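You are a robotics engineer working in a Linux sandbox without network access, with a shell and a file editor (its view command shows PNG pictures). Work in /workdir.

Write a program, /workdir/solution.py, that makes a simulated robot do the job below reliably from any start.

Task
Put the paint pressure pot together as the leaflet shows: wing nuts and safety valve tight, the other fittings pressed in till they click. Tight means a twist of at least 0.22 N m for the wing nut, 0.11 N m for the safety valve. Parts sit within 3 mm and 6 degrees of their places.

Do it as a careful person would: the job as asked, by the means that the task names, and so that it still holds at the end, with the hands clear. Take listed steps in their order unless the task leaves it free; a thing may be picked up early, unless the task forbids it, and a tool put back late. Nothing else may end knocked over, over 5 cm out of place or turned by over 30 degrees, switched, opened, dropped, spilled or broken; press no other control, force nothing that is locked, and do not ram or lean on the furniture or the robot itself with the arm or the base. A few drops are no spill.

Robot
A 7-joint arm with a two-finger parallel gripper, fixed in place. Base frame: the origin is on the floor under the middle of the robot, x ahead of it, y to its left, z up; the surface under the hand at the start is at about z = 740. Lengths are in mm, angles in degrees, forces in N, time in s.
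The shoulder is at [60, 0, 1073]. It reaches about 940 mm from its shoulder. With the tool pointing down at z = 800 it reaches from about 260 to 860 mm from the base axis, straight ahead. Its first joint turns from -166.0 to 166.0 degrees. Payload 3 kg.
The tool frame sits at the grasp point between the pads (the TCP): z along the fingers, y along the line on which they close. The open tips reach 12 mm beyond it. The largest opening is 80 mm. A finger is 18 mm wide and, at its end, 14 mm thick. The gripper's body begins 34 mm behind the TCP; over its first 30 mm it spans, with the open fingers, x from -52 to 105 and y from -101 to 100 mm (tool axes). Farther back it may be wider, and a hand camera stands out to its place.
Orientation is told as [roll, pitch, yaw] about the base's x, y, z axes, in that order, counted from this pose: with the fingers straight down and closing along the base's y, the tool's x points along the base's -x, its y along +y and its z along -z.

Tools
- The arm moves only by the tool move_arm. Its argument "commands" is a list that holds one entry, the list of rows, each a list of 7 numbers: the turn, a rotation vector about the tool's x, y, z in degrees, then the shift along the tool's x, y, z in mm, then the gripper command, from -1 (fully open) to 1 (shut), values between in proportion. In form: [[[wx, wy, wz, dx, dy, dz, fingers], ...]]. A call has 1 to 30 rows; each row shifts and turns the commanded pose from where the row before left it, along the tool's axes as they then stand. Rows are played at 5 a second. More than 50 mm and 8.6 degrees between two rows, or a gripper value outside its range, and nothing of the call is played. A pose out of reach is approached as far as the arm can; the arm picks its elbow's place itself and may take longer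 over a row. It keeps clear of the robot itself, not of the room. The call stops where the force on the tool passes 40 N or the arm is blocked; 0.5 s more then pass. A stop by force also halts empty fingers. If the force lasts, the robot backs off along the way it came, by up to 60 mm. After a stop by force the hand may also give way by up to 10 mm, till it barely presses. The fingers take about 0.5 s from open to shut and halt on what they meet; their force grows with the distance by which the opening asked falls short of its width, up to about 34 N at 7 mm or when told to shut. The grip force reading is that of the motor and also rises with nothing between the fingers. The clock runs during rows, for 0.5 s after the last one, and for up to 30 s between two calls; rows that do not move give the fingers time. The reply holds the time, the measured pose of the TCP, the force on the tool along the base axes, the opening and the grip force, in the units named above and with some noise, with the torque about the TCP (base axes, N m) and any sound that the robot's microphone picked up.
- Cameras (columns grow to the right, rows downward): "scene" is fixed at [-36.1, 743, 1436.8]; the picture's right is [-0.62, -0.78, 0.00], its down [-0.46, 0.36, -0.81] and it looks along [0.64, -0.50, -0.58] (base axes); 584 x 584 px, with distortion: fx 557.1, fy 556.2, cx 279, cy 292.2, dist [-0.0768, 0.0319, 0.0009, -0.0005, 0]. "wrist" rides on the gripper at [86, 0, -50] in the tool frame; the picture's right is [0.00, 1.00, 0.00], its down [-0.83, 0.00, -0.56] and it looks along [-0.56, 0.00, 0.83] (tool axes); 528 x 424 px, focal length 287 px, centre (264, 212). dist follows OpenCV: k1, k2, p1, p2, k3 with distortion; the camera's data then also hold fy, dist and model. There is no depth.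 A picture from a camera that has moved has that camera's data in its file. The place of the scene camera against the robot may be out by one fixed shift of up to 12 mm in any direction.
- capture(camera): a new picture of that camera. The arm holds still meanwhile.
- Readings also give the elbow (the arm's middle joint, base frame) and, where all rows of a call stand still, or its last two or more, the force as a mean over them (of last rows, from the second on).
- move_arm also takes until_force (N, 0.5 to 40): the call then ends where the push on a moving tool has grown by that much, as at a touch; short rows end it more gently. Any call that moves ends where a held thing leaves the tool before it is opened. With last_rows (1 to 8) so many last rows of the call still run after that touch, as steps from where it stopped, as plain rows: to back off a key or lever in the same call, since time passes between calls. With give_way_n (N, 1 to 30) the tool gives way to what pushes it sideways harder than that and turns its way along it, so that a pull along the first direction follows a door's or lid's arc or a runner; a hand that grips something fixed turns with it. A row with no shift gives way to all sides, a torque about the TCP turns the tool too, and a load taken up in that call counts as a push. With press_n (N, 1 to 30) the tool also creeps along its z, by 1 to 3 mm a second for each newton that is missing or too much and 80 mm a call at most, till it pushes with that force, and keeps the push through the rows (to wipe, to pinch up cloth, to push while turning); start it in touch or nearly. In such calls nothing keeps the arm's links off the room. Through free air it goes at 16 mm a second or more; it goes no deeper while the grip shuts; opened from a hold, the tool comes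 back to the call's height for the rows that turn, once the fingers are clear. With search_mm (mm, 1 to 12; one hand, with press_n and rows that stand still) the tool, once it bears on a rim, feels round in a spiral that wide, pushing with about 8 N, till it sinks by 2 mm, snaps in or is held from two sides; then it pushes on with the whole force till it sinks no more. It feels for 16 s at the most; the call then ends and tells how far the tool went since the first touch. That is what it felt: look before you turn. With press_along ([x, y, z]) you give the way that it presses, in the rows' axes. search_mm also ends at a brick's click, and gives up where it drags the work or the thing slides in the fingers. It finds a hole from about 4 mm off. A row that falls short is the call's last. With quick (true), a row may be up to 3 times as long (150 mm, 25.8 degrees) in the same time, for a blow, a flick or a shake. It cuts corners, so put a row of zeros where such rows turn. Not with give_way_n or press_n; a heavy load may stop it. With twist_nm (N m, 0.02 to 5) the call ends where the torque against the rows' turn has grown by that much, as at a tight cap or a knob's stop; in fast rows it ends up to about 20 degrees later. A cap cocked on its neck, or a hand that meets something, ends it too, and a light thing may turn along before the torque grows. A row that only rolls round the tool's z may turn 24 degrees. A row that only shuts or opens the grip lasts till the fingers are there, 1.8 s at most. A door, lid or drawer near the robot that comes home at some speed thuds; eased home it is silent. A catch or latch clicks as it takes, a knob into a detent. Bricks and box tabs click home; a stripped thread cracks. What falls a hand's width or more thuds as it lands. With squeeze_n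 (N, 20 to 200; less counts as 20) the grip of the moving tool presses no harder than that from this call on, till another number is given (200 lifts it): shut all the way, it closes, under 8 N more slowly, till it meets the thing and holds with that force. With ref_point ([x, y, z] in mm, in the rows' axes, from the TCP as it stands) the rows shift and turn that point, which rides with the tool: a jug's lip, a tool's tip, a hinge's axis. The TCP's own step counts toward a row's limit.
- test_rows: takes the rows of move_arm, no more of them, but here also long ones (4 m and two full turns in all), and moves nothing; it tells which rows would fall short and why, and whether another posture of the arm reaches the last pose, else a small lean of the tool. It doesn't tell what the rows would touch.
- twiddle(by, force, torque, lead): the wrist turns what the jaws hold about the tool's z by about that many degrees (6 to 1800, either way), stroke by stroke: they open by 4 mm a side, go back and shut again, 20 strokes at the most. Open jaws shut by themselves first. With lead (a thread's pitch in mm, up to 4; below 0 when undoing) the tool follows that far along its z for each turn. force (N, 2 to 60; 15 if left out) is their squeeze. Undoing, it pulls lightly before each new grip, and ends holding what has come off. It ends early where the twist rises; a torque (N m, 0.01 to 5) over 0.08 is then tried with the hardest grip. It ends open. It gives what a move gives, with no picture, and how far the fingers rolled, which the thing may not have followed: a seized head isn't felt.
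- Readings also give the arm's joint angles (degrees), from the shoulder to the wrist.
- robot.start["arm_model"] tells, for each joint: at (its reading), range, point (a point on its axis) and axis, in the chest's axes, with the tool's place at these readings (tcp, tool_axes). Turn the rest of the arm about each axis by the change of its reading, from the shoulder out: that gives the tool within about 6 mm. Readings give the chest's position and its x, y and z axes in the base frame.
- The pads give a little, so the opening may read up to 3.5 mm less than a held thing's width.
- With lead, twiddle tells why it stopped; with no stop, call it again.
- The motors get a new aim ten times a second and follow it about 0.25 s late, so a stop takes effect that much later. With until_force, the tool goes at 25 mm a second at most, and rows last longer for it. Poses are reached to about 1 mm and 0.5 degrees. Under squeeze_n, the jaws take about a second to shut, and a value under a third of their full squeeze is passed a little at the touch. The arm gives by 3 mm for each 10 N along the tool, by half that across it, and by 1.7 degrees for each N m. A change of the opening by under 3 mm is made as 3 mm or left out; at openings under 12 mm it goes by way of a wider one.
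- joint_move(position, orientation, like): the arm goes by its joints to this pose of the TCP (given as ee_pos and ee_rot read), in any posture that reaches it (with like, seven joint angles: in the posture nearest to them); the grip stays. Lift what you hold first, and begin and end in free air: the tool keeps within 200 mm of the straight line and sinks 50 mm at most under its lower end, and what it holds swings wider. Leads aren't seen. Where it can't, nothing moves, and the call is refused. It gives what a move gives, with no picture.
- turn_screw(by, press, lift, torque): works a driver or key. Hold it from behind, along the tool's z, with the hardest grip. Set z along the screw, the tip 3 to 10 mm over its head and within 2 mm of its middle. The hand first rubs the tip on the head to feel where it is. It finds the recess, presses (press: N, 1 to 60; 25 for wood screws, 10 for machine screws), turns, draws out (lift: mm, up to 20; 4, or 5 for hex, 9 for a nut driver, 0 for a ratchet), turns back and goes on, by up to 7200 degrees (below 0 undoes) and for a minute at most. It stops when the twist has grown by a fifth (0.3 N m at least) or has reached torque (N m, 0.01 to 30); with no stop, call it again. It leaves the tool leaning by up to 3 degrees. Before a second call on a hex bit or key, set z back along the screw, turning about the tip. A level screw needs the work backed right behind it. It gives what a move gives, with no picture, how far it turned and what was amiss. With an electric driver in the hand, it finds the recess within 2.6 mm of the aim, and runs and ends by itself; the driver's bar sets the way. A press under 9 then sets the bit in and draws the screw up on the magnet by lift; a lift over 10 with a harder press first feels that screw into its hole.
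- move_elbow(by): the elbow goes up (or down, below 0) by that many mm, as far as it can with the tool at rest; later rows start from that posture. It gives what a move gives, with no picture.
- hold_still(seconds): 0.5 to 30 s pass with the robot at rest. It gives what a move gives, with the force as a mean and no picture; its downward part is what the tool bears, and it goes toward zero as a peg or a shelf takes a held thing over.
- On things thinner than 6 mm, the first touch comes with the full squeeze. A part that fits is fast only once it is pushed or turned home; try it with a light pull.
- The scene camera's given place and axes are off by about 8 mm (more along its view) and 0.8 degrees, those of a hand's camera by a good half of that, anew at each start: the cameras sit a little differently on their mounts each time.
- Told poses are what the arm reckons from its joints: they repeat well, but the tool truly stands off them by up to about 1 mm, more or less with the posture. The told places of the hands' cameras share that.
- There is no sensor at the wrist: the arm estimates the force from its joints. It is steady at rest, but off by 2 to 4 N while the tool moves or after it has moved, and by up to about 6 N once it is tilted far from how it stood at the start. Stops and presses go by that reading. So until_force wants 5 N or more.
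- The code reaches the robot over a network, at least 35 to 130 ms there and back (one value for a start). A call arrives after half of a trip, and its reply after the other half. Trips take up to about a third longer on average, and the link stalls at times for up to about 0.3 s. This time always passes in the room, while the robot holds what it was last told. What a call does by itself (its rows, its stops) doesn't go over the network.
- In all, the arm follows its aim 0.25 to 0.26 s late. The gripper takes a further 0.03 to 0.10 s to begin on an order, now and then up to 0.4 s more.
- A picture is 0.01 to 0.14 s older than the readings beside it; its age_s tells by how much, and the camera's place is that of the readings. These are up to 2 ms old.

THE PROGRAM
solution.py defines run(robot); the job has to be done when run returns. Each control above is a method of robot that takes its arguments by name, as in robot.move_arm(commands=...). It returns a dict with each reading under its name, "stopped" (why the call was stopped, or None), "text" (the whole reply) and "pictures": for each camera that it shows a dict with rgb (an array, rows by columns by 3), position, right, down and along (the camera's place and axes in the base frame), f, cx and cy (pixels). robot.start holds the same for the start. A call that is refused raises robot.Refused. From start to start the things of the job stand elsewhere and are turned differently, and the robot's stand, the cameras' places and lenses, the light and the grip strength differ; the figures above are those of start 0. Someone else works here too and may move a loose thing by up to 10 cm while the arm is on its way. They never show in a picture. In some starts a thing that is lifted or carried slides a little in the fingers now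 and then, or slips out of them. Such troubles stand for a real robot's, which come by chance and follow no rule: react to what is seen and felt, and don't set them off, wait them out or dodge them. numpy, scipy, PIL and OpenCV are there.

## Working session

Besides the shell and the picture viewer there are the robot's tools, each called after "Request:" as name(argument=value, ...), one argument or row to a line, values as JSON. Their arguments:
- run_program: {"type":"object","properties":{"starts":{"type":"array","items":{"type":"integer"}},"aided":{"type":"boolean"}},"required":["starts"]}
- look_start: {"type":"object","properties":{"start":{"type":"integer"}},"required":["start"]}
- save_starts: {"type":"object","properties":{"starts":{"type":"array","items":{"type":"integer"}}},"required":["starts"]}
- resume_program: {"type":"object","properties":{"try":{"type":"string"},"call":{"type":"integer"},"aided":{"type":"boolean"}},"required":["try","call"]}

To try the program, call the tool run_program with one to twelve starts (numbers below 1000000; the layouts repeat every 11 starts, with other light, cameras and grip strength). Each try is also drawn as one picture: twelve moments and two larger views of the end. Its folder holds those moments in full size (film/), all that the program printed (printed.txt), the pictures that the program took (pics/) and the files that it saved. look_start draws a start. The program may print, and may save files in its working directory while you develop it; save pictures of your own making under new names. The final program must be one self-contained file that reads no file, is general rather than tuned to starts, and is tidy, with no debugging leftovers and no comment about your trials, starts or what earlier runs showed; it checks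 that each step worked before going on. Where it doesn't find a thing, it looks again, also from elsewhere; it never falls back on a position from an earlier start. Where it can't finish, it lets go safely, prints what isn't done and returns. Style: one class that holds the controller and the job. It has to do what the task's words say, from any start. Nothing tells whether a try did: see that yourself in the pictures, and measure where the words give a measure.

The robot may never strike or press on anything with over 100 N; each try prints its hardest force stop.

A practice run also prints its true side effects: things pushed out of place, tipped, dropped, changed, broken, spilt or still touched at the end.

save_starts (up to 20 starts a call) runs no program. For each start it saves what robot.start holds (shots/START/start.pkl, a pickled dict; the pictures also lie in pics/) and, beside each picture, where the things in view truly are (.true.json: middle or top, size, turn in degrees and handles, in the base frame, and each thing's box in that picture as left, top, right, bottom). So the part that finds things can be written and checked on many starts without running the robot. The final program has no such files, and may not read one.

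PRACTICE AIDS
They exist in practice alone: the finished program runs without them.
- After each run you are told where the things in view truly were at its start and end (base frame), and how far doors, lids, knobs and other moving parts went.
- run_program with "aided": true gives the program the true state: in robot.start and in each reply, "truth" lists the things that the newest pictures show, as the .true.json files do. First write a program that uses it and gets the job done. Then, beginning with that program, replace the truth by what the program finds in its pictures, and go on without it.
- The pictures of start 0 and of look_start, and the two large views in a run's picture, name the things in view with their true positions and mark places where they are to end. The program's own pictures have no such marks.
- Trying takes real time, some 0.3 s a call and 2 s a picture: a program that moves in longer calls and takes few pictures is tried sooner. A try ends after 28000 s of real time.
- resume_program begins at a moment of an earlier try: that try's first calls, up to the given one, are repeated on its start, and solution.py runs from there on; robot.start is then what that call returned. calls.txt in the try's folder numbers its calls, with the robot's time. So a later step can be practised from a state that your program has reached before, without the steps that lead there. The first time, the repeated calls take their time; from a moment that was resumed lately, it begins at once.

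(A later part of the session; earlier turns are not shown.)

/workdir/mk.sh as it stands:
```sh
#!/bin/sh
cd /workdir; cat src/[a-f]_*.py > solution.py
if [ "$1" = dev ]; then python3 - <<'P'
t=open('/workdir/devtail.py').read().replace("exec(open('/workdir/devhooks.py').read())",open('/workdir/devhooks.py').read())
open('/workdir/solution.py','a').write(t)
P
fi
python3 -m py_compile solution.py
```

```bash
cd /workdir && cat src/d_arm.py src/e_see.py
```

```text
# ---------------------------------------------------------------- the controller and the job


class PotAssembly:
    """Drives the arm and puts the pot together. A step that goes wrong raises RuntimeError and is tried anew."""

    def __init__(self, robot):
        self.robot = robot
        self.clicked = False
        self.note(robot.start)
        self.shoulder = np.add(robot.start["chest position"], robot.start["arm_model"]["point"][0])
        self.camera = inverse(self.tool) @ make_view(robot.start["pictures"]["wrist"]).pose
        self.width = 80.0
        self.board = None
        self.surveys = 0
        self.failed_grips = []
        self.pot = Record(kind="pot", pose=None)
        self.parts = [Record(kind=kind, pose=None, last_seen=None, hints=[], bare_spots=[], placed=False, done=False,
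                             turned=0.0, **vars(how)) for kind, how in LEAFLET]
        self.held = self.hold = None

    # ------------------------------------------------------------ moving

    def note(self, reply):
        self.reply = reply
        self.opening = reply["opening"]
        self.clicked |= any(sound in str(reply.get("heard")) for sound in ("snap", "click"))
        self.tool = frame(*reply["ee_pos"], *reply["ee_rot"][::-1]) @ FINGERS_DOWN

    def rows(self, poses):
        steps = [inverse(start) @ end for start, end in zip([self.tool, *poses], poses)]
        return [[float(value) for value in (*turn_of(step), *step[:3, 3], 1 - self.width / 40)] for step in steps]

    def play(self, poses, **options):
        """Goes through the poses, one to a row. Tells whether it got to the end."""
        for first in range(0, len(poses), 29):
            self.note(self.robot.move_arm(commands=[self.rows(poses[first:first + 29])], **options))
            if self.held and abs(self.opening - self.held.shut) < 0.9:
                lost, self.held = self.held, None
                lost.pose, lost.last_seen = None, place(self.tool @ self.hold, middle_of(lost.kind))
                raise RuntimeError(f"the {lost.kind} slipped out of the fingers")
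            if self.reply["stopped"]:
                return False
        return True

    def roll(self, angle, pace=23.0, **options):
        """Sets the fingers, then turns the tool about its own axis: clockwise from above for a positive angle."""
        count, grip = 1 + int(abs(angle) / pace), 1 - self.width / 40
        rows = [[0, 0, float(step), 0, 0, 0, grip] for step in [0] + [angle / count] * count]
        self.note(self.robot.move_arm(commands=[rows], **options))

    def azimuth(self, pose):
        return heading(pose[:3, 3] - self.shoulder)

    def posture(self, pose):
        """A tool pose as its place, its lean (a rotation vector) and the wrist's turn from straight ahead."""
        lean = swing(-UP, pose[:3, 2])
        twist = heading(-turned(pose, -lean)[:3, 0]) - self.azimuth(pose)
        return np.array([*pose[:3, 3], *lean, wrapped(twist - 45) + 45])

    def pose_of(self, posture):
        yaw = posture[6] + heading(posture[:3] - self.shoulder)
        return turned(pointing(*posture[:3], yaw), posture[3:6])

    def line(self, start, end, pace=40.0):
        """The rows' poses of a straight move, with the wrist turning the way that its range allows."""
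        first, last = self.posture(start), self.posture(end)
        turn = norm(last[3:6] - first[3:6]) + abs(last[6] - first[6])
        turn += 1.4 * abs(wrapped(self.azimuth(end) - self.azimuth(start)))
        count = 1 + int(max(apart(start, end) / pace, turn / 8))
        return [self.pose_of(posture) for posture in np.linspace(first, last, count + 1)[1:]]

    def wrist(self, pose):
        back = place(pose, (0, 0, -207))
        inward = place(inverse(pose), self.shoulder)[:2]
        return shifted(pose, back - pose[:3, 3] + pose[:3, :2] @ (88 * inward / norm(inward)))

    def in_reach(self, pose, least_bend=3.0):
        """Whether the arm is long enough for a pose, and the wrist need neither turn too far nor bend backwards."""
        arm = self.wrist(pose)[:3, 3] - self.shoulder
        span, posture = norm(arm), self.posture(pose)
        if span > REACH or abs(posture[6] - 45) > 152 or norm(posture[3:6]) > 58:
            return False
        slope = np.arccos((span ** 2 + FOREARM ** 2 - UPPER_ARM ** 2) / (2 * span * FOREARM)) - np.arcsin(arm[2] / span)
        forearm = frame(yaw=heading(arm), pitch=np.degrees(slope) + FOREARM_CRANK)
        return -pose[:3, 2] @ forearm[:3, 2] > np.sin(np.radians(least_bend))

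    def drawn_in(self, pose):
        """The pose, moved towards the robot as far as the arm's length asks."""
        while norm(self.wrist(pose)[:3, 3] - self.shoulder) > REACH:
            pose = shifted(pose, -5 * frame(yaw=self.azimuth(pose))[:3, 0])
        return pose

    def bodies(self, *left_out):
        """The (shape, pose) of everything on the bench, but for what is held or left out."""
        things = [thing for thing in (self.pot, *self.parts)
                  if thing.pose is not None and not any(thing is other for other in (self.held, *left_out))]
        return [(BOARD + STANDS + ROOM, self.board), *((SHAPES[thing.kind], thing.pose) for thing in things)]

    def hand(self, pose, width, short=0.0):
        wrist = self.wrist(pose)
        to_elbow = self.shoulder + 300 * UP - wrist[:3, 3]
        forearm = shifted(wrist, 110 * to_elbow / norm(to_elbow))
        return [(fingers(round(width), short) + PALM, pose), (WRIST, wrist), (WRIST, forearm)]

    def has_room(self, pose, width, margin, *left_out):
        """Whether the hand fits there with that margin all round; only the fingertips may come nearer."""
        return not touches(self.hand(pose, width, margin), self.bodies(*left_out), margin)

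    def load(self, pose):
        return [(SHAPES[self.held.kind], pose @ self.hold)] if self.held else []

    def move(self, *goals, pace=40.0):
        """Straight moves through free air."""
        poses = [pose for start, end in zip([self.tool, *goals], goals) for pose in self.line(start, end, pace)]
        if not self.play(poses + poses[-1:]):
            raise RuntimeError(f"the arm was stopped: {self.reply['stopped']}")
        if apart(self.tool, goals[-1]) > 8:
            raise RuntimeError("the arm fell short")

    def unwind(self):
        """Where the elbow has wandered to the side, swings the arm back to its plain posture, high over the bench."""
        if abs(self.reply["joint angles"][2]) > 60:
            azimuth = self.azimuth(self.pot.pose)
            home = self.overhead(place(frame(*self.shoulder, azimuth), (520, 0, 0)), 1150, 45)
            self.play(self.line(self.tool, self.drawn_in(raised_to(self.tool, 1150))))
            self.note(self.robot.joint_move(position=home[:3, 3].tolist(), orientation=[0, 0, azimuth + 45],
                                            like=[azimuth, -5, 0, 115, 0, 70, -45]))

    def settle(self, goal, pace=40.0):
        """Moves to a pose in free air and takes out what the joints' friction leaves, at the foot of what is held."""
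        foot = self.hold if self.held else np.eye(4)
        for _ in range(4):
            if apart(self.tool @ foot, goal @ foot) < 0.7 and norm(turn_of(inverse(self.tool) @ goal)) < 0.8:
                break
            self.move(goal, pace=pace)

    def clear(self, pose):
        """Whether the hand, with what it holds, passes there well clear of everything."""
        return not touches(self.hand(pose, self.opening) + self.load(pose), self.bodies(), 15)

    def way_out(self, pose):
        """The way, from a pose on, by which the hand and its load get out from under the pot's flange; or none."""
        def meets(tool, others, margin):
            return touches(self.hand(tool, self.opening, margin) + self.load(tool), others, margin)

        way, outward = [pose], heading(pose[:3, 3] - self.pot.pose[:3, 3])
        steps = [6 * UP, *(frame(yaw=outward + aside, pitch=-rise)[:3, 0] * 6
                           for aside in (0, 40, -40, 70, -70) for rise in (45, 0))]
        while way and meets(way[-1], [(UNDER_FLANGE, self.pot.pose)], 0):
            way = next(([*way, shifted(way[-1], step)] for margin in (5, 2, 0) for step in steps
                        if not meets(shifted(way[-1], step), self.bodies(), margin)), [])
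        return way

    def travel(self, goal):
        """Goes up, across and down to a pose, high enough to pass over all that is on the way."""
        self.play(self.way_out(self.tool)[1:], until_force=15)
        self.unwind()
        way_in = self.way_out(goal)[::-1] or [goal]
        for height in np.arange(min(max(self.tool[2, 3], way_in[0][2, 3]), 1190), 1200, 20):
            up, over = (self.drawn_in(raised_to(pose, height)) for pose in (self.tool, way_in[0]))
            if all(self.clear(pose) for pose in self.line(up, over, 25)[:-1]):
                break
        self.move(up, over, *way_in)

    def creep(self, goal, pace=2.5, force=9):
        """Moves slowly to a pose. Tells whether it got there; a stop after which no force is left doesn't count."""
        before = np.array(self.reply["ft_force"])
        for _ in range(3):
            if self.play(self.line(self.tool, goal, pace), until_force=force):
                return True
            if norm(self.reply["ft_force"] - before) > 0.4 * force:
                break
        return False

    def set_fingers(self, width):
        """Opens or shuts the fingers; if their tips catch on the ground, once more a little higher."""
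        self.width = float(np.clip(width, 0, 80))
        if not self.play([self.tool]):
            self.play([shifted(self.tool, UP * 0.6)])

    # ------------------------------------------------------------ seeing

    def look(self):
        """A view from the hand's camera. Up to three pictures are averaged if they are grainy."""
        shots = []
        for _ in range(3):
            picture = self.robot.capture(camera="wrist")["pictures"]["wrist"]
            shots.append(picture["rgb"])
            view = make_view({**picture, "rgb": np.mean(shots, 0)})
            if view.faint < 0.19:
                break
        view.tool, view.pose = self.tool, self.tool @ self.camera
        view.screens = [(fingers(round(self.opening) - 1), view.tool), (PALM[:1], view.tool)]
        return view

    def overhead(self, point, height, twist=0.0):
        return self.drawn_in(self.pose_of(np.array([*point[:2], height, 0, 0, 0, twist])))

    def find_board(self):
        """Finds the board in the room, moving the hand aside and looking with its camera too if need be."""
        for azimuth in (0, 60, -30, 30, None):
            for camera in ("scene", "wrist"):
                board = find_bench(make_view(self.robot.capture(camera=camera)["pictures"][camera]), self.shoulder)
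                if board is not None:
                    return board
            if azimuth is not None:
                self.move(self.overhead(place(frame(*self.shoulder, azimuth), (480, 0, 0)), 1180))
        raise RuntimeError("the board doesn't show")

    def calibrate(self):
        """Looks at the pot with the wrist turned all round, which shows how the camera sits on the hand."""
        board = self.find_board()
        self.move(self.overhead(board[:3, 3], self.tool[2, 3]), self.overhead(board[:3, 3], 1090))
        view = self.look()
        board = slide(view, BENCH, board, grid(80, 5), slack=3)[1]
        board = fit([view], BENCH, board, (9, 9, 9, 1, 1, 3), spans=(10, 8, 5, 3, 2))
        board, shape, views, poses = levelled(raised_to(board, BOARD_HEIGHT)), SHAPES["pot"], [], []
        for aside, height, twist in ((0, 1030, -90), (-110, 1010, 0), (110, 1010, 0), (0, 1030, 90), (0, 1030, 180),
                                     (0, 960, 180), (0, 960, 0)):
            self.move(self.overhead(place(board, (0, aside, 0)), height, twist))
            views.append(self.look())
            pose = slide(views[-1], shape, board, grid(36, 2), slack=3)[1]
            poses.append(fit(views[-1:], shape, pose, (9, 9, 9, 1, 1, 3), spans=(10, 8, 5, 3, 2, 2)))
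        mount, pot = fit_mount(views, shape, poses)
        if credit(views, shape, pot, ()) < 0.35:
            raise RuntimeError("the pot doesn't show clearly")
        self.camera, self.board, self.pot.pose = mount, pot, pot

    def loose(self):
        return [part for part in self.parts if not part.placed and part is not self.held]

    def unclaimed(self, part, pose):
        """Whether no other part is known to be at this pose."""
        return all(norm(place(pose, middle_of(part.kind)) - place(other.pose, middle_of(other.kind))) > 15
                   for other in self.parts if other is not part and other.pose is not None)

    def hunt(self, part, views, centre, reach):
        """The likeliest poses of a part in the views, best first.

        At the first look only nuts are thought to lie. Later, a small part may also lean in any way.
        """
        def judged(matches):
            found = (refine(views, kind, pose, others) for _, pose in matches)
            return best_of((score, pose) for score, pose in found if self.unclaimed(part, pose)
                           and not touches([(SHAPES[kind], shifted(pose, 4 * UP))], others[:1], -3))

        kind, others, matches = part.kind, self.bodies(part), []
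        views = [without(view, others) for view in views]
        for lying in (False, True) if kind == "nut" or kind in LYING and self.surveys else (False,):
            rough = resting_matches(views, kind, resting_poses(kind, lying), self.board, centre, reach, others)
            matches += best_of(rough, 4 + int(reach / (30 if lying else 100)))
        found = judged(matches)
        if self.surveys and not is_large(kind) and (kind in BRASS or not found or found[0][0] < 0.45):
            middles = [place(pose, middle_of(kind)) for _, pose in best_of(matches) if self.unclaimed(part, pose)]
            spots = brass_spots(views) if kind in BRASS else distinct(middles, 15)[:4]
            found += judged(best_of(tumbled_matches(views, kind, spots, others), 10))
        return best_of(found)

    def adopt(self, part, found, least):
        """Gives a part the likeliest pose found, if good enough. Each vain look at a place counts against it."""
        def doubt(pose):
            return 0.15 * sum(norm(place(pose, middle_of(part.kind)) - spot) < 15 for spot in part.bare_spots)

        found = [(score - doubt(pose), pose) for score, pose in found if self.unclaimed(part, pose)]
        part.pose = best_of([(least, None), *found])[0][1]

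    def refit(self, part, views, pose, doubt):
        others = self.bodies(part)
        pose = fit(views, SHAPES[part.kind], pose, doubt, others)
        return credit(views, SHAPES[part.kind], pose, others), pose

    def survey(self):
        """Passes along the board, each time in another way, and finds all the loose parts anew."""
        x, yaw, height = ((-170, 0, 1000), (-60, 90, 1030), (-170, 0, 1000), (40, -60, 1030))[self.surveys % 4]
        views, found = [], {}
        for y in (-390, -130, 130, 390):
            self.travel(self.drawn_in(raised_to(self.board @ pointing(x, y, 0, yaw), height)))
            views.append(self.look())
        for part in self.loose():
            part.pose = None
        self.board = fit(views, BOARD, self.board, (2, 2, 0.01, 0.01, 0.01, 1), self.bodies()[1:])
        for part in self.loose():
            if part.kind in HOLDERS:
                score, pose = self.refit(part, views, self.board @ frame(*HOLDERS[part.kind]), (3, 3, 1, 1, 1, 3))
                part.pose = pose if score > 0.38 and self.unclaimed(part, pose) else None
        for part in sorted(self.loose(), key=lambda part: part.kind == "nut"):
            if part.pose is None:
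                if part.kind not in found:
                    found[part.kind] = self.hunt(part, views, self.board[:3, 3], 600)
                self.adopt(part, found[part.kind], 0.38)
                part.hints += [hint for hint in found[part.kind] if hint[0] <= 0.38]
        self.surveys += 1

    def locate(self, part):
        """Looks at a part from where the hand is. Tells whether it is there."""
        views, centre = [self.look()], place(part.pose, middle_of(part.kind))
        found = [self.refit(part, views, part.pose, (3, 3, 1, 2, 2, 5))]
        if part.kind not in HOLDERS or found[0][0] < 0.55:
            found += self.hunt(part, views, centre, 20)
        score, part.pose = best_of(found)[0]
        if score < 0.42:
            part.pose, part.last_seen = None, centre
            part.bare_spots.append(centre)
        else:
            part.hints, part.bare_spots = [], []
        return part.pose is not None

    def look_for(self, part):
        """Looks for a part that has gone: from three sides round the place where it was last, then all over.

        If it shows clearly nowhere, the best hint so far is taken, for a closer look to decide.
        """
        if part.last_seen is not None:
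            centre, part.last_seen, views = part.last_seen, None, []
            for twist in (0, 90, -90):
                self.travel(self.drawn_in(self.overhead(centre, 1010, twist) @ frame(x=40)))
                views.append(self.look())
            found = self.hunt(part, views, centre, 170)
            self.adopt(part, found, 0.38)
            part.hints += found
        if part.pose is None:
            self.survey()
        if part.pose is None:
            self.adopt(part, part.hints, 0.2)
        if part.pose is None:
            raise RuntimeError(f"the {part.kind} doesn't show anywhere")

    def look_at_hold(self, view):
        """Measures how the held part sits in the fingers; between the pads it can slide, spin and swivel.

        One view tells little of how far away the part is, so a swivel or a shift that isn't down needs clear signs.
        """
        def merit(pose):
            return support(view, shape, pose, others)[0] - 0.005 * norm(swing(pose[:3, 2], thought[:3, 2]))

        part, others = self.held, self.bodies()
        self.hold[1, 3] = np.sign(self.hold[1, 3]) * part.wall
        shape, thought, spin = SHAPES[part.kind], view.tool @ self.hold, SPINS.get(part.kind, 0)
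        firm, loose = ((3, 1, 0.3, 1, 3, 1) if part.wall else (x, 1, z, 0.3, 3, 1 + spin / 8)
                       for x, z in ((0.25, 2), (2, 1)))
        down = np.outer(np.arange(-9, 21), -UP)
        anyway = np.vstack([grid(15, 1.5)[:, (0, 2, 1)] + (0, y, 6) for y in (-1, 0, 1)]) @ view.tool[:3, :3].T
        spun = [thought @ frame(yaw=yaw) for yaw in np.unique(np.linspace(-spin, spin, 7))]
        turns = [turned(pose, view.tool[:3, 1] * swivel, view.tool[:3, 3])
                 for pose, swivel in product(spun, range(-25, 26, 5))]
        starts = [(thought, firm, 0)]
        for poses, shifts, doubt, cost in ((spun, down, firm, 0.03), (turns, anyway, loose, 0.08)):
            matches = best_of((slide(view, shape, pose, shifts, others, gap=3) for pose in poses), 3)
            starts += [(pose, doubt, cost) for _, pose in matches]
        poses = [(fit([view], shape, pose, doubt, others, axes=view.tool), cost) for pose, doubt, cost in starts]
        score, pose = best_of((merit(pose) - cost, pose) for pose, cost in poses)[0]
        if score < 0.2:
            raise RuntimeError(f"the {part.kind} doesn't show in the fingers")
        self.hold = inverse(view.tool) @ fit([view], shape, pose, firm, others, (2, 1.5, 1.5), view.tool)
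        return score

    def look_at_pot(self, view):
        """Follows the pot, with all that is on it, if it has shifted or turned. The lid has a little play."""
        lid, fitted = self.part("lid"), [self.pot, *(part for part in self.parts if part.placed)]
        on_studs = [self.pot, *(part for part in fitted if part.kind == "nut")]
        groups = ((lid, fitted, 1), (self.pot, on_studs, 0.4)) if lid.placed else ((self.pot, fitted, 1),)
        for base, riders, doubt in groups:
            shape, others = SHAPES[base.kind], self.bodies(base) + self.load(view.tool)
            yaws = (0, 4, -4, 8, -8, 12, -12) if base is lid else (0,)
            poses = [fit([view], shape, base.pose @ frame(yaw=yaw), (doubt, doubt, 0.01, 0.01, 0.01, doubt ** 3),
                         others) for yaw in yaws]
            scores, visible = np.array([support(view, shape, pose, others) for pose in poses]).T
            best = np.argmax(scores - 0.04 * np.sign(np.abs(yaws)))
            if scores[best] > 0.4 and visible[best] > 0.1:
                shift = poses[best] @ inverse(base.pose)
                for thing in riders:
                    thing.pose = shift @ thing.pose

    def part(self, kind):
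        return self.pot if kind == "pot" else next(part for part in self.parts if part.kind == kind)
```

```bash
cd /workdir && cat src/f_job.py
```

```text
    # ------------------------------------------------------------ taking parts

    def seat_of(self, part):
        return self.part(part.on).pose @ frame(*part.seat)

    def plan_seat(self, part, hold):
        """The tool's pose at which a part, held like that, is let go on its seat; None if there is none."""
        seat = shifted(self.seat_of(part), UP * part.stop)
        tools = [seat @ frame(yaw=yaw) @ inverse(hold) for yaw in range(0, 360, 360 if part.kind == "lid" else 10)]
        tools = [tool for tool in tools
                 if self.in_reach(tool) and self.in_reach(shifted(tool, UP * (part.entry - part.stop + 12)))]
        tools.sort(key=lambda tool: abs(self.posture(tool)[6] - 45))
        slack, opening = UP * (3.5 if part.wall else 1), part.width + 0.4 * part.spare
        return next((tool for margin in (7, 4, 2, 0.5) for tool in tools
                     if self.has_room(shifted(tool, slack), opening, margin, part)), None)

    def upright_grips(self, part):
        """Ways to take a standing part, as (cost, tool pose, opening, what is done with it next).

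        A ring that has caught on the pot's lip is taken a little higher, on its raised side. A nut that stands too
        near something is taken by its wings and set down elsewhere.
        """
        pose, nut = levelled(part.pose) if tilt(part.pose) < 6 else part.pose, part.kind == "nut"
        sides, rises = ((1, -1), (0, 2.2)) if part.wall else ((0,), (0,))
        for yaw, lean in product(range(0, 360, 15), range(-28, 29, 4)):
            if nut and yaw % 180:
                for cost, height in ((120, 18),) if yaw % 90 else ((80, 18), (90, 26)):
                    yield cost + abs(lean), pose @ frame(yaw=yaw) @ pointing(z=height, lean=lean), 52, "lay"
                continue
            for side, rise, (extra, share) in product(sides, rises, ((0, 1), (20, 0.5))):
                tool = pose @ frame(yaw=yaw) @ pointing(0, side * part.wall, part.grip + rise, 0, lean)
                higher = place(inverse(part.pose), tool[:3, 3])[2] - part.grip
                yield 2 * abs(lean) + 6 * rise * higher + extra, tool, part.width + share * part.spare, "fit"

    def lying_grips(self, part):
        """Ways to take a part that lies on its side.

        A nut is best pinched by the tips of its wings, with these towards the camera, and then stood up. A fitting
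        taken with the hand leaning over its top can be fitted in that grip. Else the part is laid down elsewhere.
        """
        nut, skin = part.kind == "nut", place(part.pose, skin_of(SHAPES[part.kind]))
        spots = NUT_PINCHES if nut else [(0, z) for z in (part.grip, part.grip + 4, *np.arange(6, part.grip - 5, 15))]
        for across, along in spots:
            point = place(part.pose, (across, 0, along))
            under = ground_under(self.board, [point, place(part.pose, (0, 0, 3))])
            ground = max([skin[:, 2].min() - 3, *under[under < point[2]]])
            for turn, lean in product(range(-180, 180, 10), (0, 12, -12, 24, -25, -27, 40, 45, 50)):
                low = ground + 0.5 + FINGERTIP * np.cos(np.radians(lean)) + 10 * np.sin(np.radians(abs(lean)))
                tool = pointing(*point[:2], low if nut else max(low, point[2]),
                                heading(part.pose[:3, 2]) + turn + 180 * nut, lean)
                local = place(inverse(tool), skin)
                width = 2 * np.abs(local[np.abs(local[:, 0]) < 14, 1]).max(initial=0)
                skew = min(abs(wrapped(turn, 180)), 0.5 * abs(wrapped(turn - 90, 180)))
                then, cost = "lay", 140 if skew > 10 else 80 if abs(turn) <= 10 else 90 if abs(turn) >= 170 else 100
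                if nut and not across and along > 12 and abs(turn) <= 10 and tilt(part.pose) + lean < 94:
                    then, cost = "stand", 40
                elif not nut and along >= part.grip and abs(turn) <= 10 and tilt(part.pose) - lean < 52:
                    then, cost = "fit", tilt(part.pose) - lean
                cost += 0.4 * skew + 0.3 * abs(lean)
                cost += abs(along - 17) - 17 + 2 * abs(across) if nut else 0.3 * abs(along - part.grip)
                for extra, spare, rise in ((0, 12 if nut else 20, 0), (6, 7 if nut else 10, 0), (9, 12, 3)):
                    if width + spare < 80:
                        yield cost + extra, shifted(tool, UP * rise), width + spare, then

    def plan_grip(self, part):
        """The best way to take a part that leaves the hand room; its cost is infinite if there is none."""
        options, twist = [], self.posture(self.tool)[6]
        for cost, tool, width, then in self.upright_grips(part) if standing(part) else self.lying_grips(part):
            cost += 0.02 * (abs(self.posture(tool)[6] - twist) + abs(self.posture(tool)[6] - 45))
            cost += 30 * sum(apart(tool, failed) < 15 and abs(tool[:3, 1] @ failed[:3, 1]) > 0.9
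                             for failed in self.failed_grips)
            options += [Record(cost=cost + extra, tool=tool, width=width, then=then, margin=margin, bend=bend)
                        for extra, margin, bend in ((0, 6, 3), (6, 3, 3), (14, 1.5, 3), (150, 1.5, -26))]
        for grip in sorted(options, key=lambda grip: grip.cost):
            way = [grip.tool, grip.tool @ frame(z=-25), grip.tool @ frame(z=-60), lifted(part, grip.tool)]
            if (all(self.in_reach(pose, grip.bend) for pose in way)
                    and all(self.has_room(pose, grip.width, grip.margin, part) for pose in way)
                    and self.has_room(grip.tool, part.width, grip.margin, part) and self.way_out(way[2])
                    and (grip.then != "fit" or self.plan_seat(part, inverse(grip.tool) @ part.pose) is not None)):
                return grip
        return Record(cost=np.inf, tool=None)

    def choose(self, part):
        """Of like parts, this step gets the one that is easiest to take."""
        likes = [other for other in self.loose() if other.kind == part.kind and other.pose is not None]
        if len(likes) > 1:
            easiest = min(likes, key=lambda other: self.plan_grip(other).cost)
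            part.pose, easiest.pose = easiest.pose, part.pose

    def approach(self, part):
        """Brings the hand over a part until a last look finds it where it was thought to be. Gives the grip."""
        for _ in range(8):
            if part.pose is None:
                self.look_for(part)
            self.choose(part)
            planned = self.plan_grip(part)
            if planned.tool is None:
                self.travel(self.overhead(part.pose[:3, 3], max(part.pose[2, 3] + part.grip + 110, 940)))
            else:
                self.width = planned.width
                self.travel(self.drawn_in(planned.tool @ frame(z=-100 if is_large(part.kind) else -60)))
            if self.locate(part):
                grip = self.plan_grip(part)
                if grip.tool is None:
                    raise RuntimeError(f"the hand can't get at the {part.kind}")
                if (planned.tool is not None and apart(planned.tool, grip.tool) < 12
                        and norm(turn_of(inverse(planned.tool) @ grip.tool)) < 35):
                    return grip
        raise RuntimeError(f"the {part.kind} is never where it seemed to be")

    def pick(self, part, grip):
        """Grips a part and lifts it. For one that lies low, the fingertips go right down onto the ground."""
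        self.width = grip.width
        self.failed_grips.append(grip.tool)
        self.move(grip.tool @ frame(z=-40))
        self.settle(grip.tool @ frame(z=-18), pace=15)
        if not self.creep(grip.tool) and apart(self.tool, grip.tool) > 2.5:
            raise RuntimeError(f"the fingers met something beside the {part.kind}")
        if not standing(part) and touches([(fingers(round(grip.width)), grip.tool)], self.bodies(part), 1.5):
            self.creep(shifted(grip.tool, -UP * 4), pace=1, force=5)
        self.set_fingers(part.shut)
        if abs(self.opening - part.width) > 3 if grip.then == "fit" else self.opening < 5:
            self.set_fingers(grip.width)
            raise RuntimeError(f"the fingers missed the {part.kind}")
        self.held, self.hold = part, inverse(self.tool) @ part.pose
        if grip.then == "fit":
            self.hold = turned(self.hold, swing(self.hold[:3, 2], self.hold[:3, 2] * (1, 0, 1)), (0, 0, 0))
        if not self.creep(lifted(part, self.tool), pace=5, force=18):
            self.let_go(0.4)
            raise RuntimeError(f"the {part.kind} doesn't come free")
        self.failed_grips.pop()
        self.leave_edge()

    def leave_edge(self):
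        """Carries what is held away from the table's front edge before it is lifted high."""
        here = place(inverse(self.board), self.tool[:3, 3])
        inward = shifted(self.tool, self.board[:3, 0] * (-75 - here[0]))
        for goal in (shifted(inward, UP * rise) for rise in range(0, 90, 10) if here[0] < -90):
            if self.in_reach(goal) and self.clear(goal):
                return self.travel(goal)

    def free_spot(self, tools):
        """A clear place on the board for the hand to go through these poses, given as from the origin."""
        tools = [shifted(tool, UP * max(0, 1.5 - place(tool, skin_of(fingers(60)))[:, 2].min())) for tool in tools]
        spots = [self.board @ frame(x, y) for x in range(-190, 121, 10) for y in range(-420, 421, 10)]
        spots.sort(key=lambda spot: apart(spot, self.tool) + 2 * apart(spot, self.board @ frame(-110, 240)))
        for margin, spot in product((3, 1), spots):
            if not touches([(ELBOW_ROOM, spot)], self.bodies(), margin - 1):
                for twist in (105, 120, 90, 75, 135, 45, 0, -60, -90):
                    turned_spot = frame(*spot[:3, 3], self.azimuth(spot) + twist)
                    poses = [turned_spot @ tool for tool in tools]
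                    if (all(self.in_reach(pose) for pose in (turned_spot @ pointing(z=80), *poses))
                            and all(self.has_room(pose, 60, margin) for pose in poses)
                            and not touches(self.load(shifted(poses[0], UP * 9)), self.bodies(), 4)):
                        return turned_spot
        raise RuntimeError("there is no free place on the board")

    def let_go(self, share):
        """Frees the held part, by that share of the fingers' spare room."""
        part, self.held = self.held, None
        part.pose = self.tool @ self.hold
        self.set_fingers(self.opening + share * part.spare)

    def put_down(self):
        """Sets the held part down on a free place, so that it is easy to take again; its top end is not left low."""
        part = self.held
        hanging = self.tool @ self.hold
        way = -self.tool[:3, 0] if tilt(hanging) < 45 else hanging[:3, 2] * (-1 if part.kind == "nut" else 1)
        most = 0 if tilt(self.tool) < 174 else 34 if self.hold[0, 2] > 0.7 else 24
        by = np.clip(tilt(hanging) - 92, 0, most)
        righting = swing(hanging[:3, 2], UP) * by / max(tilt(hanging), 1)
        tool = frame(yaw=-heading(way)) @ turned(shifted(self.tool, -self.tool[:3, 3]), righting)
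        skin = np.vstack([place(self.hold, skin_of(SHAPES[part.kind])), skin_of(fingers(round(self.opening)))])
        tool = shifted(tool, -UP * place(tool, skin)[:, 2].min())
        again = pointing(*place(tool @ self.hold, (0, 0, part.grip))[:2], max(tool[2, 3], 16) + 3,
                         lean=45 if tilt(hanging) > 45 and part.kind != "nut" else 0)
        tool = self.free_spot([tool, tool @ frame(z=-45), again, again @ frame(z=-60)]) @ tool
        self.travel(shifted(tool, UP * 30))
        self.creep(shifted(tool, UP * 0.5), pace=1.5, force=6)
        self.let_go(0.8)
        self.move(self.tool @ frame(z=-40))

    def set_aside(self):
        """Empties the hand: a part goes back into its holder if it can, else onto a free place."""
        part = self.held
        if part.kind in HOLDERS:
            home = Record(**{**vars(part), "on": "pot", "seat": HOLDERS[part.kind]})
            with suppress(RuntimeError):
                self.bring(home)
                self.lower(home)
                self.let_go(0.8)
            self.back_off()
        if self.held:
            self.put_down()

    def stand_up(self, nut):
        """Leans the hand over and drags the nut's foot on the board, so that it swivels upright between the pads."""
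        pivot = place(self.hold, (0, 0, 15)) * (1, 0, 1)
        arc = [pointing(17.2 * np.sin(angle) - 18.4, 0, 17.2 * np.cos(angle) - 0.8, lean=50) @ frame(*-pivot)
               for angle in np.linspace(np.radians(-10) - np.arcsin(self.hold[2, 2]), np.radians(36), 5)]
        way_in = [pointing(*arc[0][:3, 3] + UP * rise, lean=lean) for rise, lean in ((34, 0), (31, 25), (28, 50))]
        way_in += [shifted(arc[0], UP * 16)]
        spot = self.free_spot([arc[0], arc[-1], *way_in])
        arc, way_in = ([spot @ pose for pose in poses] for poses in (arc, way_in))
        self.travel(way_in[0])
        self.move(*way_in[1:])
        self.settle(shifted(arc[0], UP * 8), pace=15)
        self.creep(shifted(arc[0], -UP * 5), pace=1.2, force=5)
        self.play([shifted(pose, self.tool[:3, 3] - arc[0][:3, 3])
                   for start, end in zip(arc, arc[1:]) for pose in self.line(start, end, 1.5)])
        self.let_go(1)
        nut.pose = spot @ frame(yaw=90)
        self.move(shifted(self.tool, UP * 25), *way_in[2::-1])

    def fetch(self, part):
        """Takes a part up in a grip in which it can be fitted."""
        for _ in range(6):
            grip = self.approach(part)
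            self.pick(part, grip)
            if grip.then == "fit":
                return
            if grip.then == "stand" and self.opening > 36:
                self.stand_up(part)
            else:
                self.put_down()
        raise RuntimeError(f"the {part.kind} won't stand up")

    # ------------------------------------------------------------ fitting them

    def aimed(self, part, height):
        """The tool's pose, near its present one, that holds the part in line with its seat, that far above it."""
        seat, now = self.seat_of(part) @ frame(z=height), self.tool @ self.hold
        if part.kind == "lid":
            return seat @ inverse(self.hold)
        return shifted(turned(self.tool, swing(now[:3, 2], seat[:3, 2]), now[:3, 3]), seat[:3, 3] - now[:3, 3])

    def off_seat(self, part):
        return place(inverse(self.seat_of(part)), (self.tool @ self.hold)[:3, 3])

    def above_seat(self, part):
        return self.off_seat(part)[2]

    def line_up(self, part, height):
        """Brings the held part in line with its seat by sight, and looks again after a large correction."""
        for _ in range(3):
            view = self.look()
            self.look_at_hold(view)
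            self.look_at_pot(view)
            self.settle(self.aimed(part, height), pace=5)
            if norm((self.tool @ self.hold - view.tool @ self.hold)[:2, 3]) < 2.5:
                return

    def bring(self, part):
        """Carries the held part to just over its seat."""
        self.look_at_hold(self.look())
        tool = self.plan_seat(part, self.hold)
        if tool is None:
            raise RuntimeError(f"the {part.kind} can't be fitted as it is held")
        self.travel(shifted(tool, UP * (part.entry - part.stop + 12)))
        self.line_up(part, part.entry + 4)

    def push(self, rows, **options):
        """Lets the arm press straight down, however the hand leans."""
        self.play([self.tool] * rows, press_along=(-UP @ self.tool[:3, :3]).tolist(), **options)

    def feel_for_seat(self, part, radius):
        """Rubs the held part round on the rim till it sinks. As that may drag the pot, it looks where the part went."""
        self.push(3, press_n=5, search_mm=radius)
        view = self.look()
        self.look_at_hold(view)
        self.look_at_pot(view)
        if norm(self.off_seat(part)[:2]) > 5:
            raise RuntimeError(f"the {part.kind} went down beside its seat")

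    def lower(self, part):
        """Lowers the held part till it is home. If it rests on the rim it is aimed anew, then felt into place."""
        for radius in (0, 3, 5, None):
            if self.above_seat(part) > part.entry:
                self.creep(self.aimed(part, part.stop if part.entry < 50 else part.entry - 12), pace=2, force=7)
            if part.stop + 8 < self.above_seat(part) < part.entry - 5:
                if self.creep(shifted(self.tool, UP * (part.stop + 6 - self.above_seat(part))), pace=5):
                    if part.kind == "liner":
                        self.line_up(part, 3)
                        self.line_up(part, part.stop)
                    else:
                        self.creep(shifted(self.tool, UP * (part.stop - self.above_seat(part))), pace=2)
            if self.above_seat(part) < part.stop + (7 if part.kind in PUSH_FITS else 3.5):
                return
            if radius is None or part.wall:
                raise RuntimeError(f"the {part.kind} doesn't go in")
            if radius:
                self.feel_for_seat(part, radius)
            elif self.above_seat(part) > part.entry - 2:
                self.line_up(part, part.entry + 3)

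    def press_home(self, part):
        """Presses a push fit in till it clicks, or till it stands a light pull."""
        for force in (21, 28):
            self.push(10, press_n=force)
            self.play([shifted(self.tool, UP * 0.5 * force)] * 2)
            if self.clicked or not self.creep(shifted(self.tool, UP * 7), pace=1.2, force=7):
                return
        raise RuntimeError(f"the {part.kind} doesn't click")

    def insert(self, part):
        self.bring(part)
        self.clicked = False
        self.lower(part)
        if part.kind in PUSH_FITS:
            self.press_home(part)
        self.let_go(0.4)
        part.placed, part.turned = True, 0.0
        seat = self.seat_of(part)
        part.pose = seat if part.kind in ("lid", *PUSH_FITS) else raised_to(part.pose, seat[2, 3])

    def feel_twist(self, screw, rest):
        """Turns on by small steps till the twist is enough. Gives the twist that goes when the fingers open."""
        for _ in range(7):
            self.roll(2.5)
            torque = self.reply["wrist_torque"][2]
            if torque - rest > 1.4 * screw.enough:
                break
        self.set_fingers(screw.open)
        return torque - self.reply["wrist_torque"][2]

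    def tighten(self, part):
        """Screws a nut or the valve down, stroke by stroke, till the wrist feels that it is tight. Tells whether it is.

        The valve is gripped. The jaws only fork a nut's hub and push its wings, which allows the hand to lean.
        """
        screw, seat = SCREWS[part.kind], self.seat_of(part)
        base = (seat[:3, 3] + raised_to(part.pose, seat[2, 3])[:3, 3]) / 2
        outward = heading(base - self.shoulder)
        leaning = (np.array([*base + UP * screw.height, *-lean * frame(yaw=outward)[:3, 1], 45]) for lean in range(30))
        middle = next(posture for posture in leaning if self.in_reach(self.pose_of(posture)))

        def pose_at(twist):
            return self.pose_of(np.append(middle[:6], twist))

        face = heading(part.pose[:3, 0]) + screw.phase - outward
        if apart(self.tool, pose_at(0)) > 15:
            self.width = screw.open
            self.travel(shifted(pose_at(face + screw.period * ((185 - face) // screw.period)), UP * 30))
        self.set_fingers(screw.open)
        self.settle(pose_at(self.posture(self.tool)[6]), pace=8)
        for _ in range(24):
            first = face + screw.period * ((185 - face) // screw.period)
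            self.roll(self.posture(self.tool)[6] - first)
            rest, self.width = self.reply["wrist_torque"][2], screw.shut
            left = screw.travel - part.turned
            pace = 23 if left > 420 else 11 if left > 60 else 5
            self.roll(min(first + 78, 28 * pace), pace, twist_nm=screw.stop)
            loaded = self.reply["stopped"] or self.reply["wrist_torque"][2] - rest > screw.enough
            torque = self.feel_twist(screw, rest) if loaded else 0.0
            twist, self.width = self.posture(self.tool)[6], screw.open
            face = min(first, twist + screw.lag)
            part.turned += first - face
            part.pose = frame(*base, face + outward - screw.phase)
            if torque > screw.enough:
                return True
            if loaded:
                self.settle(pose_at(twist))
        return False

    def sight(self, part):
        """Where a fitted part shows, as told from its seat; None if it doesn't show clearly."""
        view = self.look()
        self.look_at_pot(view)
        yaws = {"nut": (0, -15, 15), "valve": (0, -20, 20)}.get(part.kind, (0,))
        starts = [shifted(part.pose @ frame(yaw=yaw), shift) for yaw in yaws for shift in grid(2, 2)[::2]]
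        doubt = (2, 2, 1, 0.5, 0.5, 1) if part.kind == "liner" else (2, 2, 2, 1, 1, 5)
        score, pose = best_of(self.refit(part, [view], start, doubt) for start in starts)[0]
        return inverse(self.seat_of(part)) @ pose if score > 0.4 else None

    def inspect(self, part, felt_home):
        """Lifts the hand off a fitted part and looks whether it sits right, from a second side if in doubt.

        A click, or tightness after the full run of the thread, counts for more than an unclear picture.
        """
        self.move(self.drawn_in(shifted(self.tool, UP * 55)), pace=20)
        off = self.sight(part)
        if off is None or not sits_right(part.kind, off):
            twist = self.posture(self.tool)[6]
            self.travel(self.overhead(part.pose[:3, 3], self.tool[2, 3] + 10, twist + (90 if twist < 45 else -90)))
            off = self.sight(part)
        if off is not None and sits_right(part.kind, off):
            if part.kind not in PUSH_FITS:
                part.pose = raised_to(levelled(self.seat_of(part) @ off), self.seat_of(part)[2, 3])
        elif not felt_home:
            part.placed, part.last_seen = off is not None and part.kind in SCREWS, part.pose[:3, 3]
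            part.pose = None if off is None else self.seat_of(part) @ off
            raise RuntimeError(f"the {part.kind} doesn't sit right")

    # ------------------------------------------------------------ the job

    def assemble(self, part):
        if not part.placed:
            if self.held is not part:
                self.fetch(part)
            self.insert(part)
        if part.kind in SCREWS:
            tight = self.tighten(part)
            self.inspect(part, tight and part.turned > 0.8 * SCREWS[part.kind].travel)
            if not tight:
                raise RuntimeError(f"the {part.kind} doesn't get tight")
        else:
            self.inspect(part, part.kind in PUSH_FITS and self.clicked)
        part.done = True

    def back_off(self):
        """Gets the hand off whatever it may be touching."""
        if not self.held and self.reply["gripper_force"] > 5:
            self.set_fingers(self.opening + 12)
        self.creep(self.drawn_in(shifted(self.tool, UP * 40)), pace=5, force=15)

    def persist(self, step, *arguments):
        """Tries a step till it works. Every other new try starts afresh, with an empty hand or a new survey."""
        for attempt in range(7):
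            try:
                if attempt:
                    self.back_off()
                if attempt in (2, 4, 6) and self.board is not None:
                    self.set_aside() if self.held else self.survey()
                return step(*arguments)
            except (RuntimeError, ValueError, self.robot.Refused) as trouble:
                print(f"Trouble: {trouble}")
        raise RuntimeError("a step failed again and again")

    def withdraw(self):
        """Leaves the hand empty and well clear of the work."""
        if self.held:
            self.set_aside()
        if self.board is not None:
            self.travel(self.drawn_in(raised_to(self.tool, max(self.tool[2, 3], 1060))))

    def run(self):
        with suppress(RuntimeError):
            self.persist(self.calibrate)
            self.persist(self.survey)
            for part in self.parts:
                self.persist(self.assemble, part)
        with suppress(RuntimeError):
            self.persist(self.withdraw)
        left = [part.kind for part in self.parts if not part.done]
        print(f"Not done: {', '.join(left)}." if left else "The pot is put together.")


def run(robot):
    PotAssembly(robot).run()
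```

```bash
cd /workdir && ./mk.sh && grep -n -i -E "truth|debug|pickle|open\(|devhook" solution.py; awk 'length>120' solution.py; cp solution.py sol_v2.py; rm -rf src_c10; cp -r src src_c10; python3 -m pyflakes solution.py 2>/dev/null
```

```text
(no output)
```

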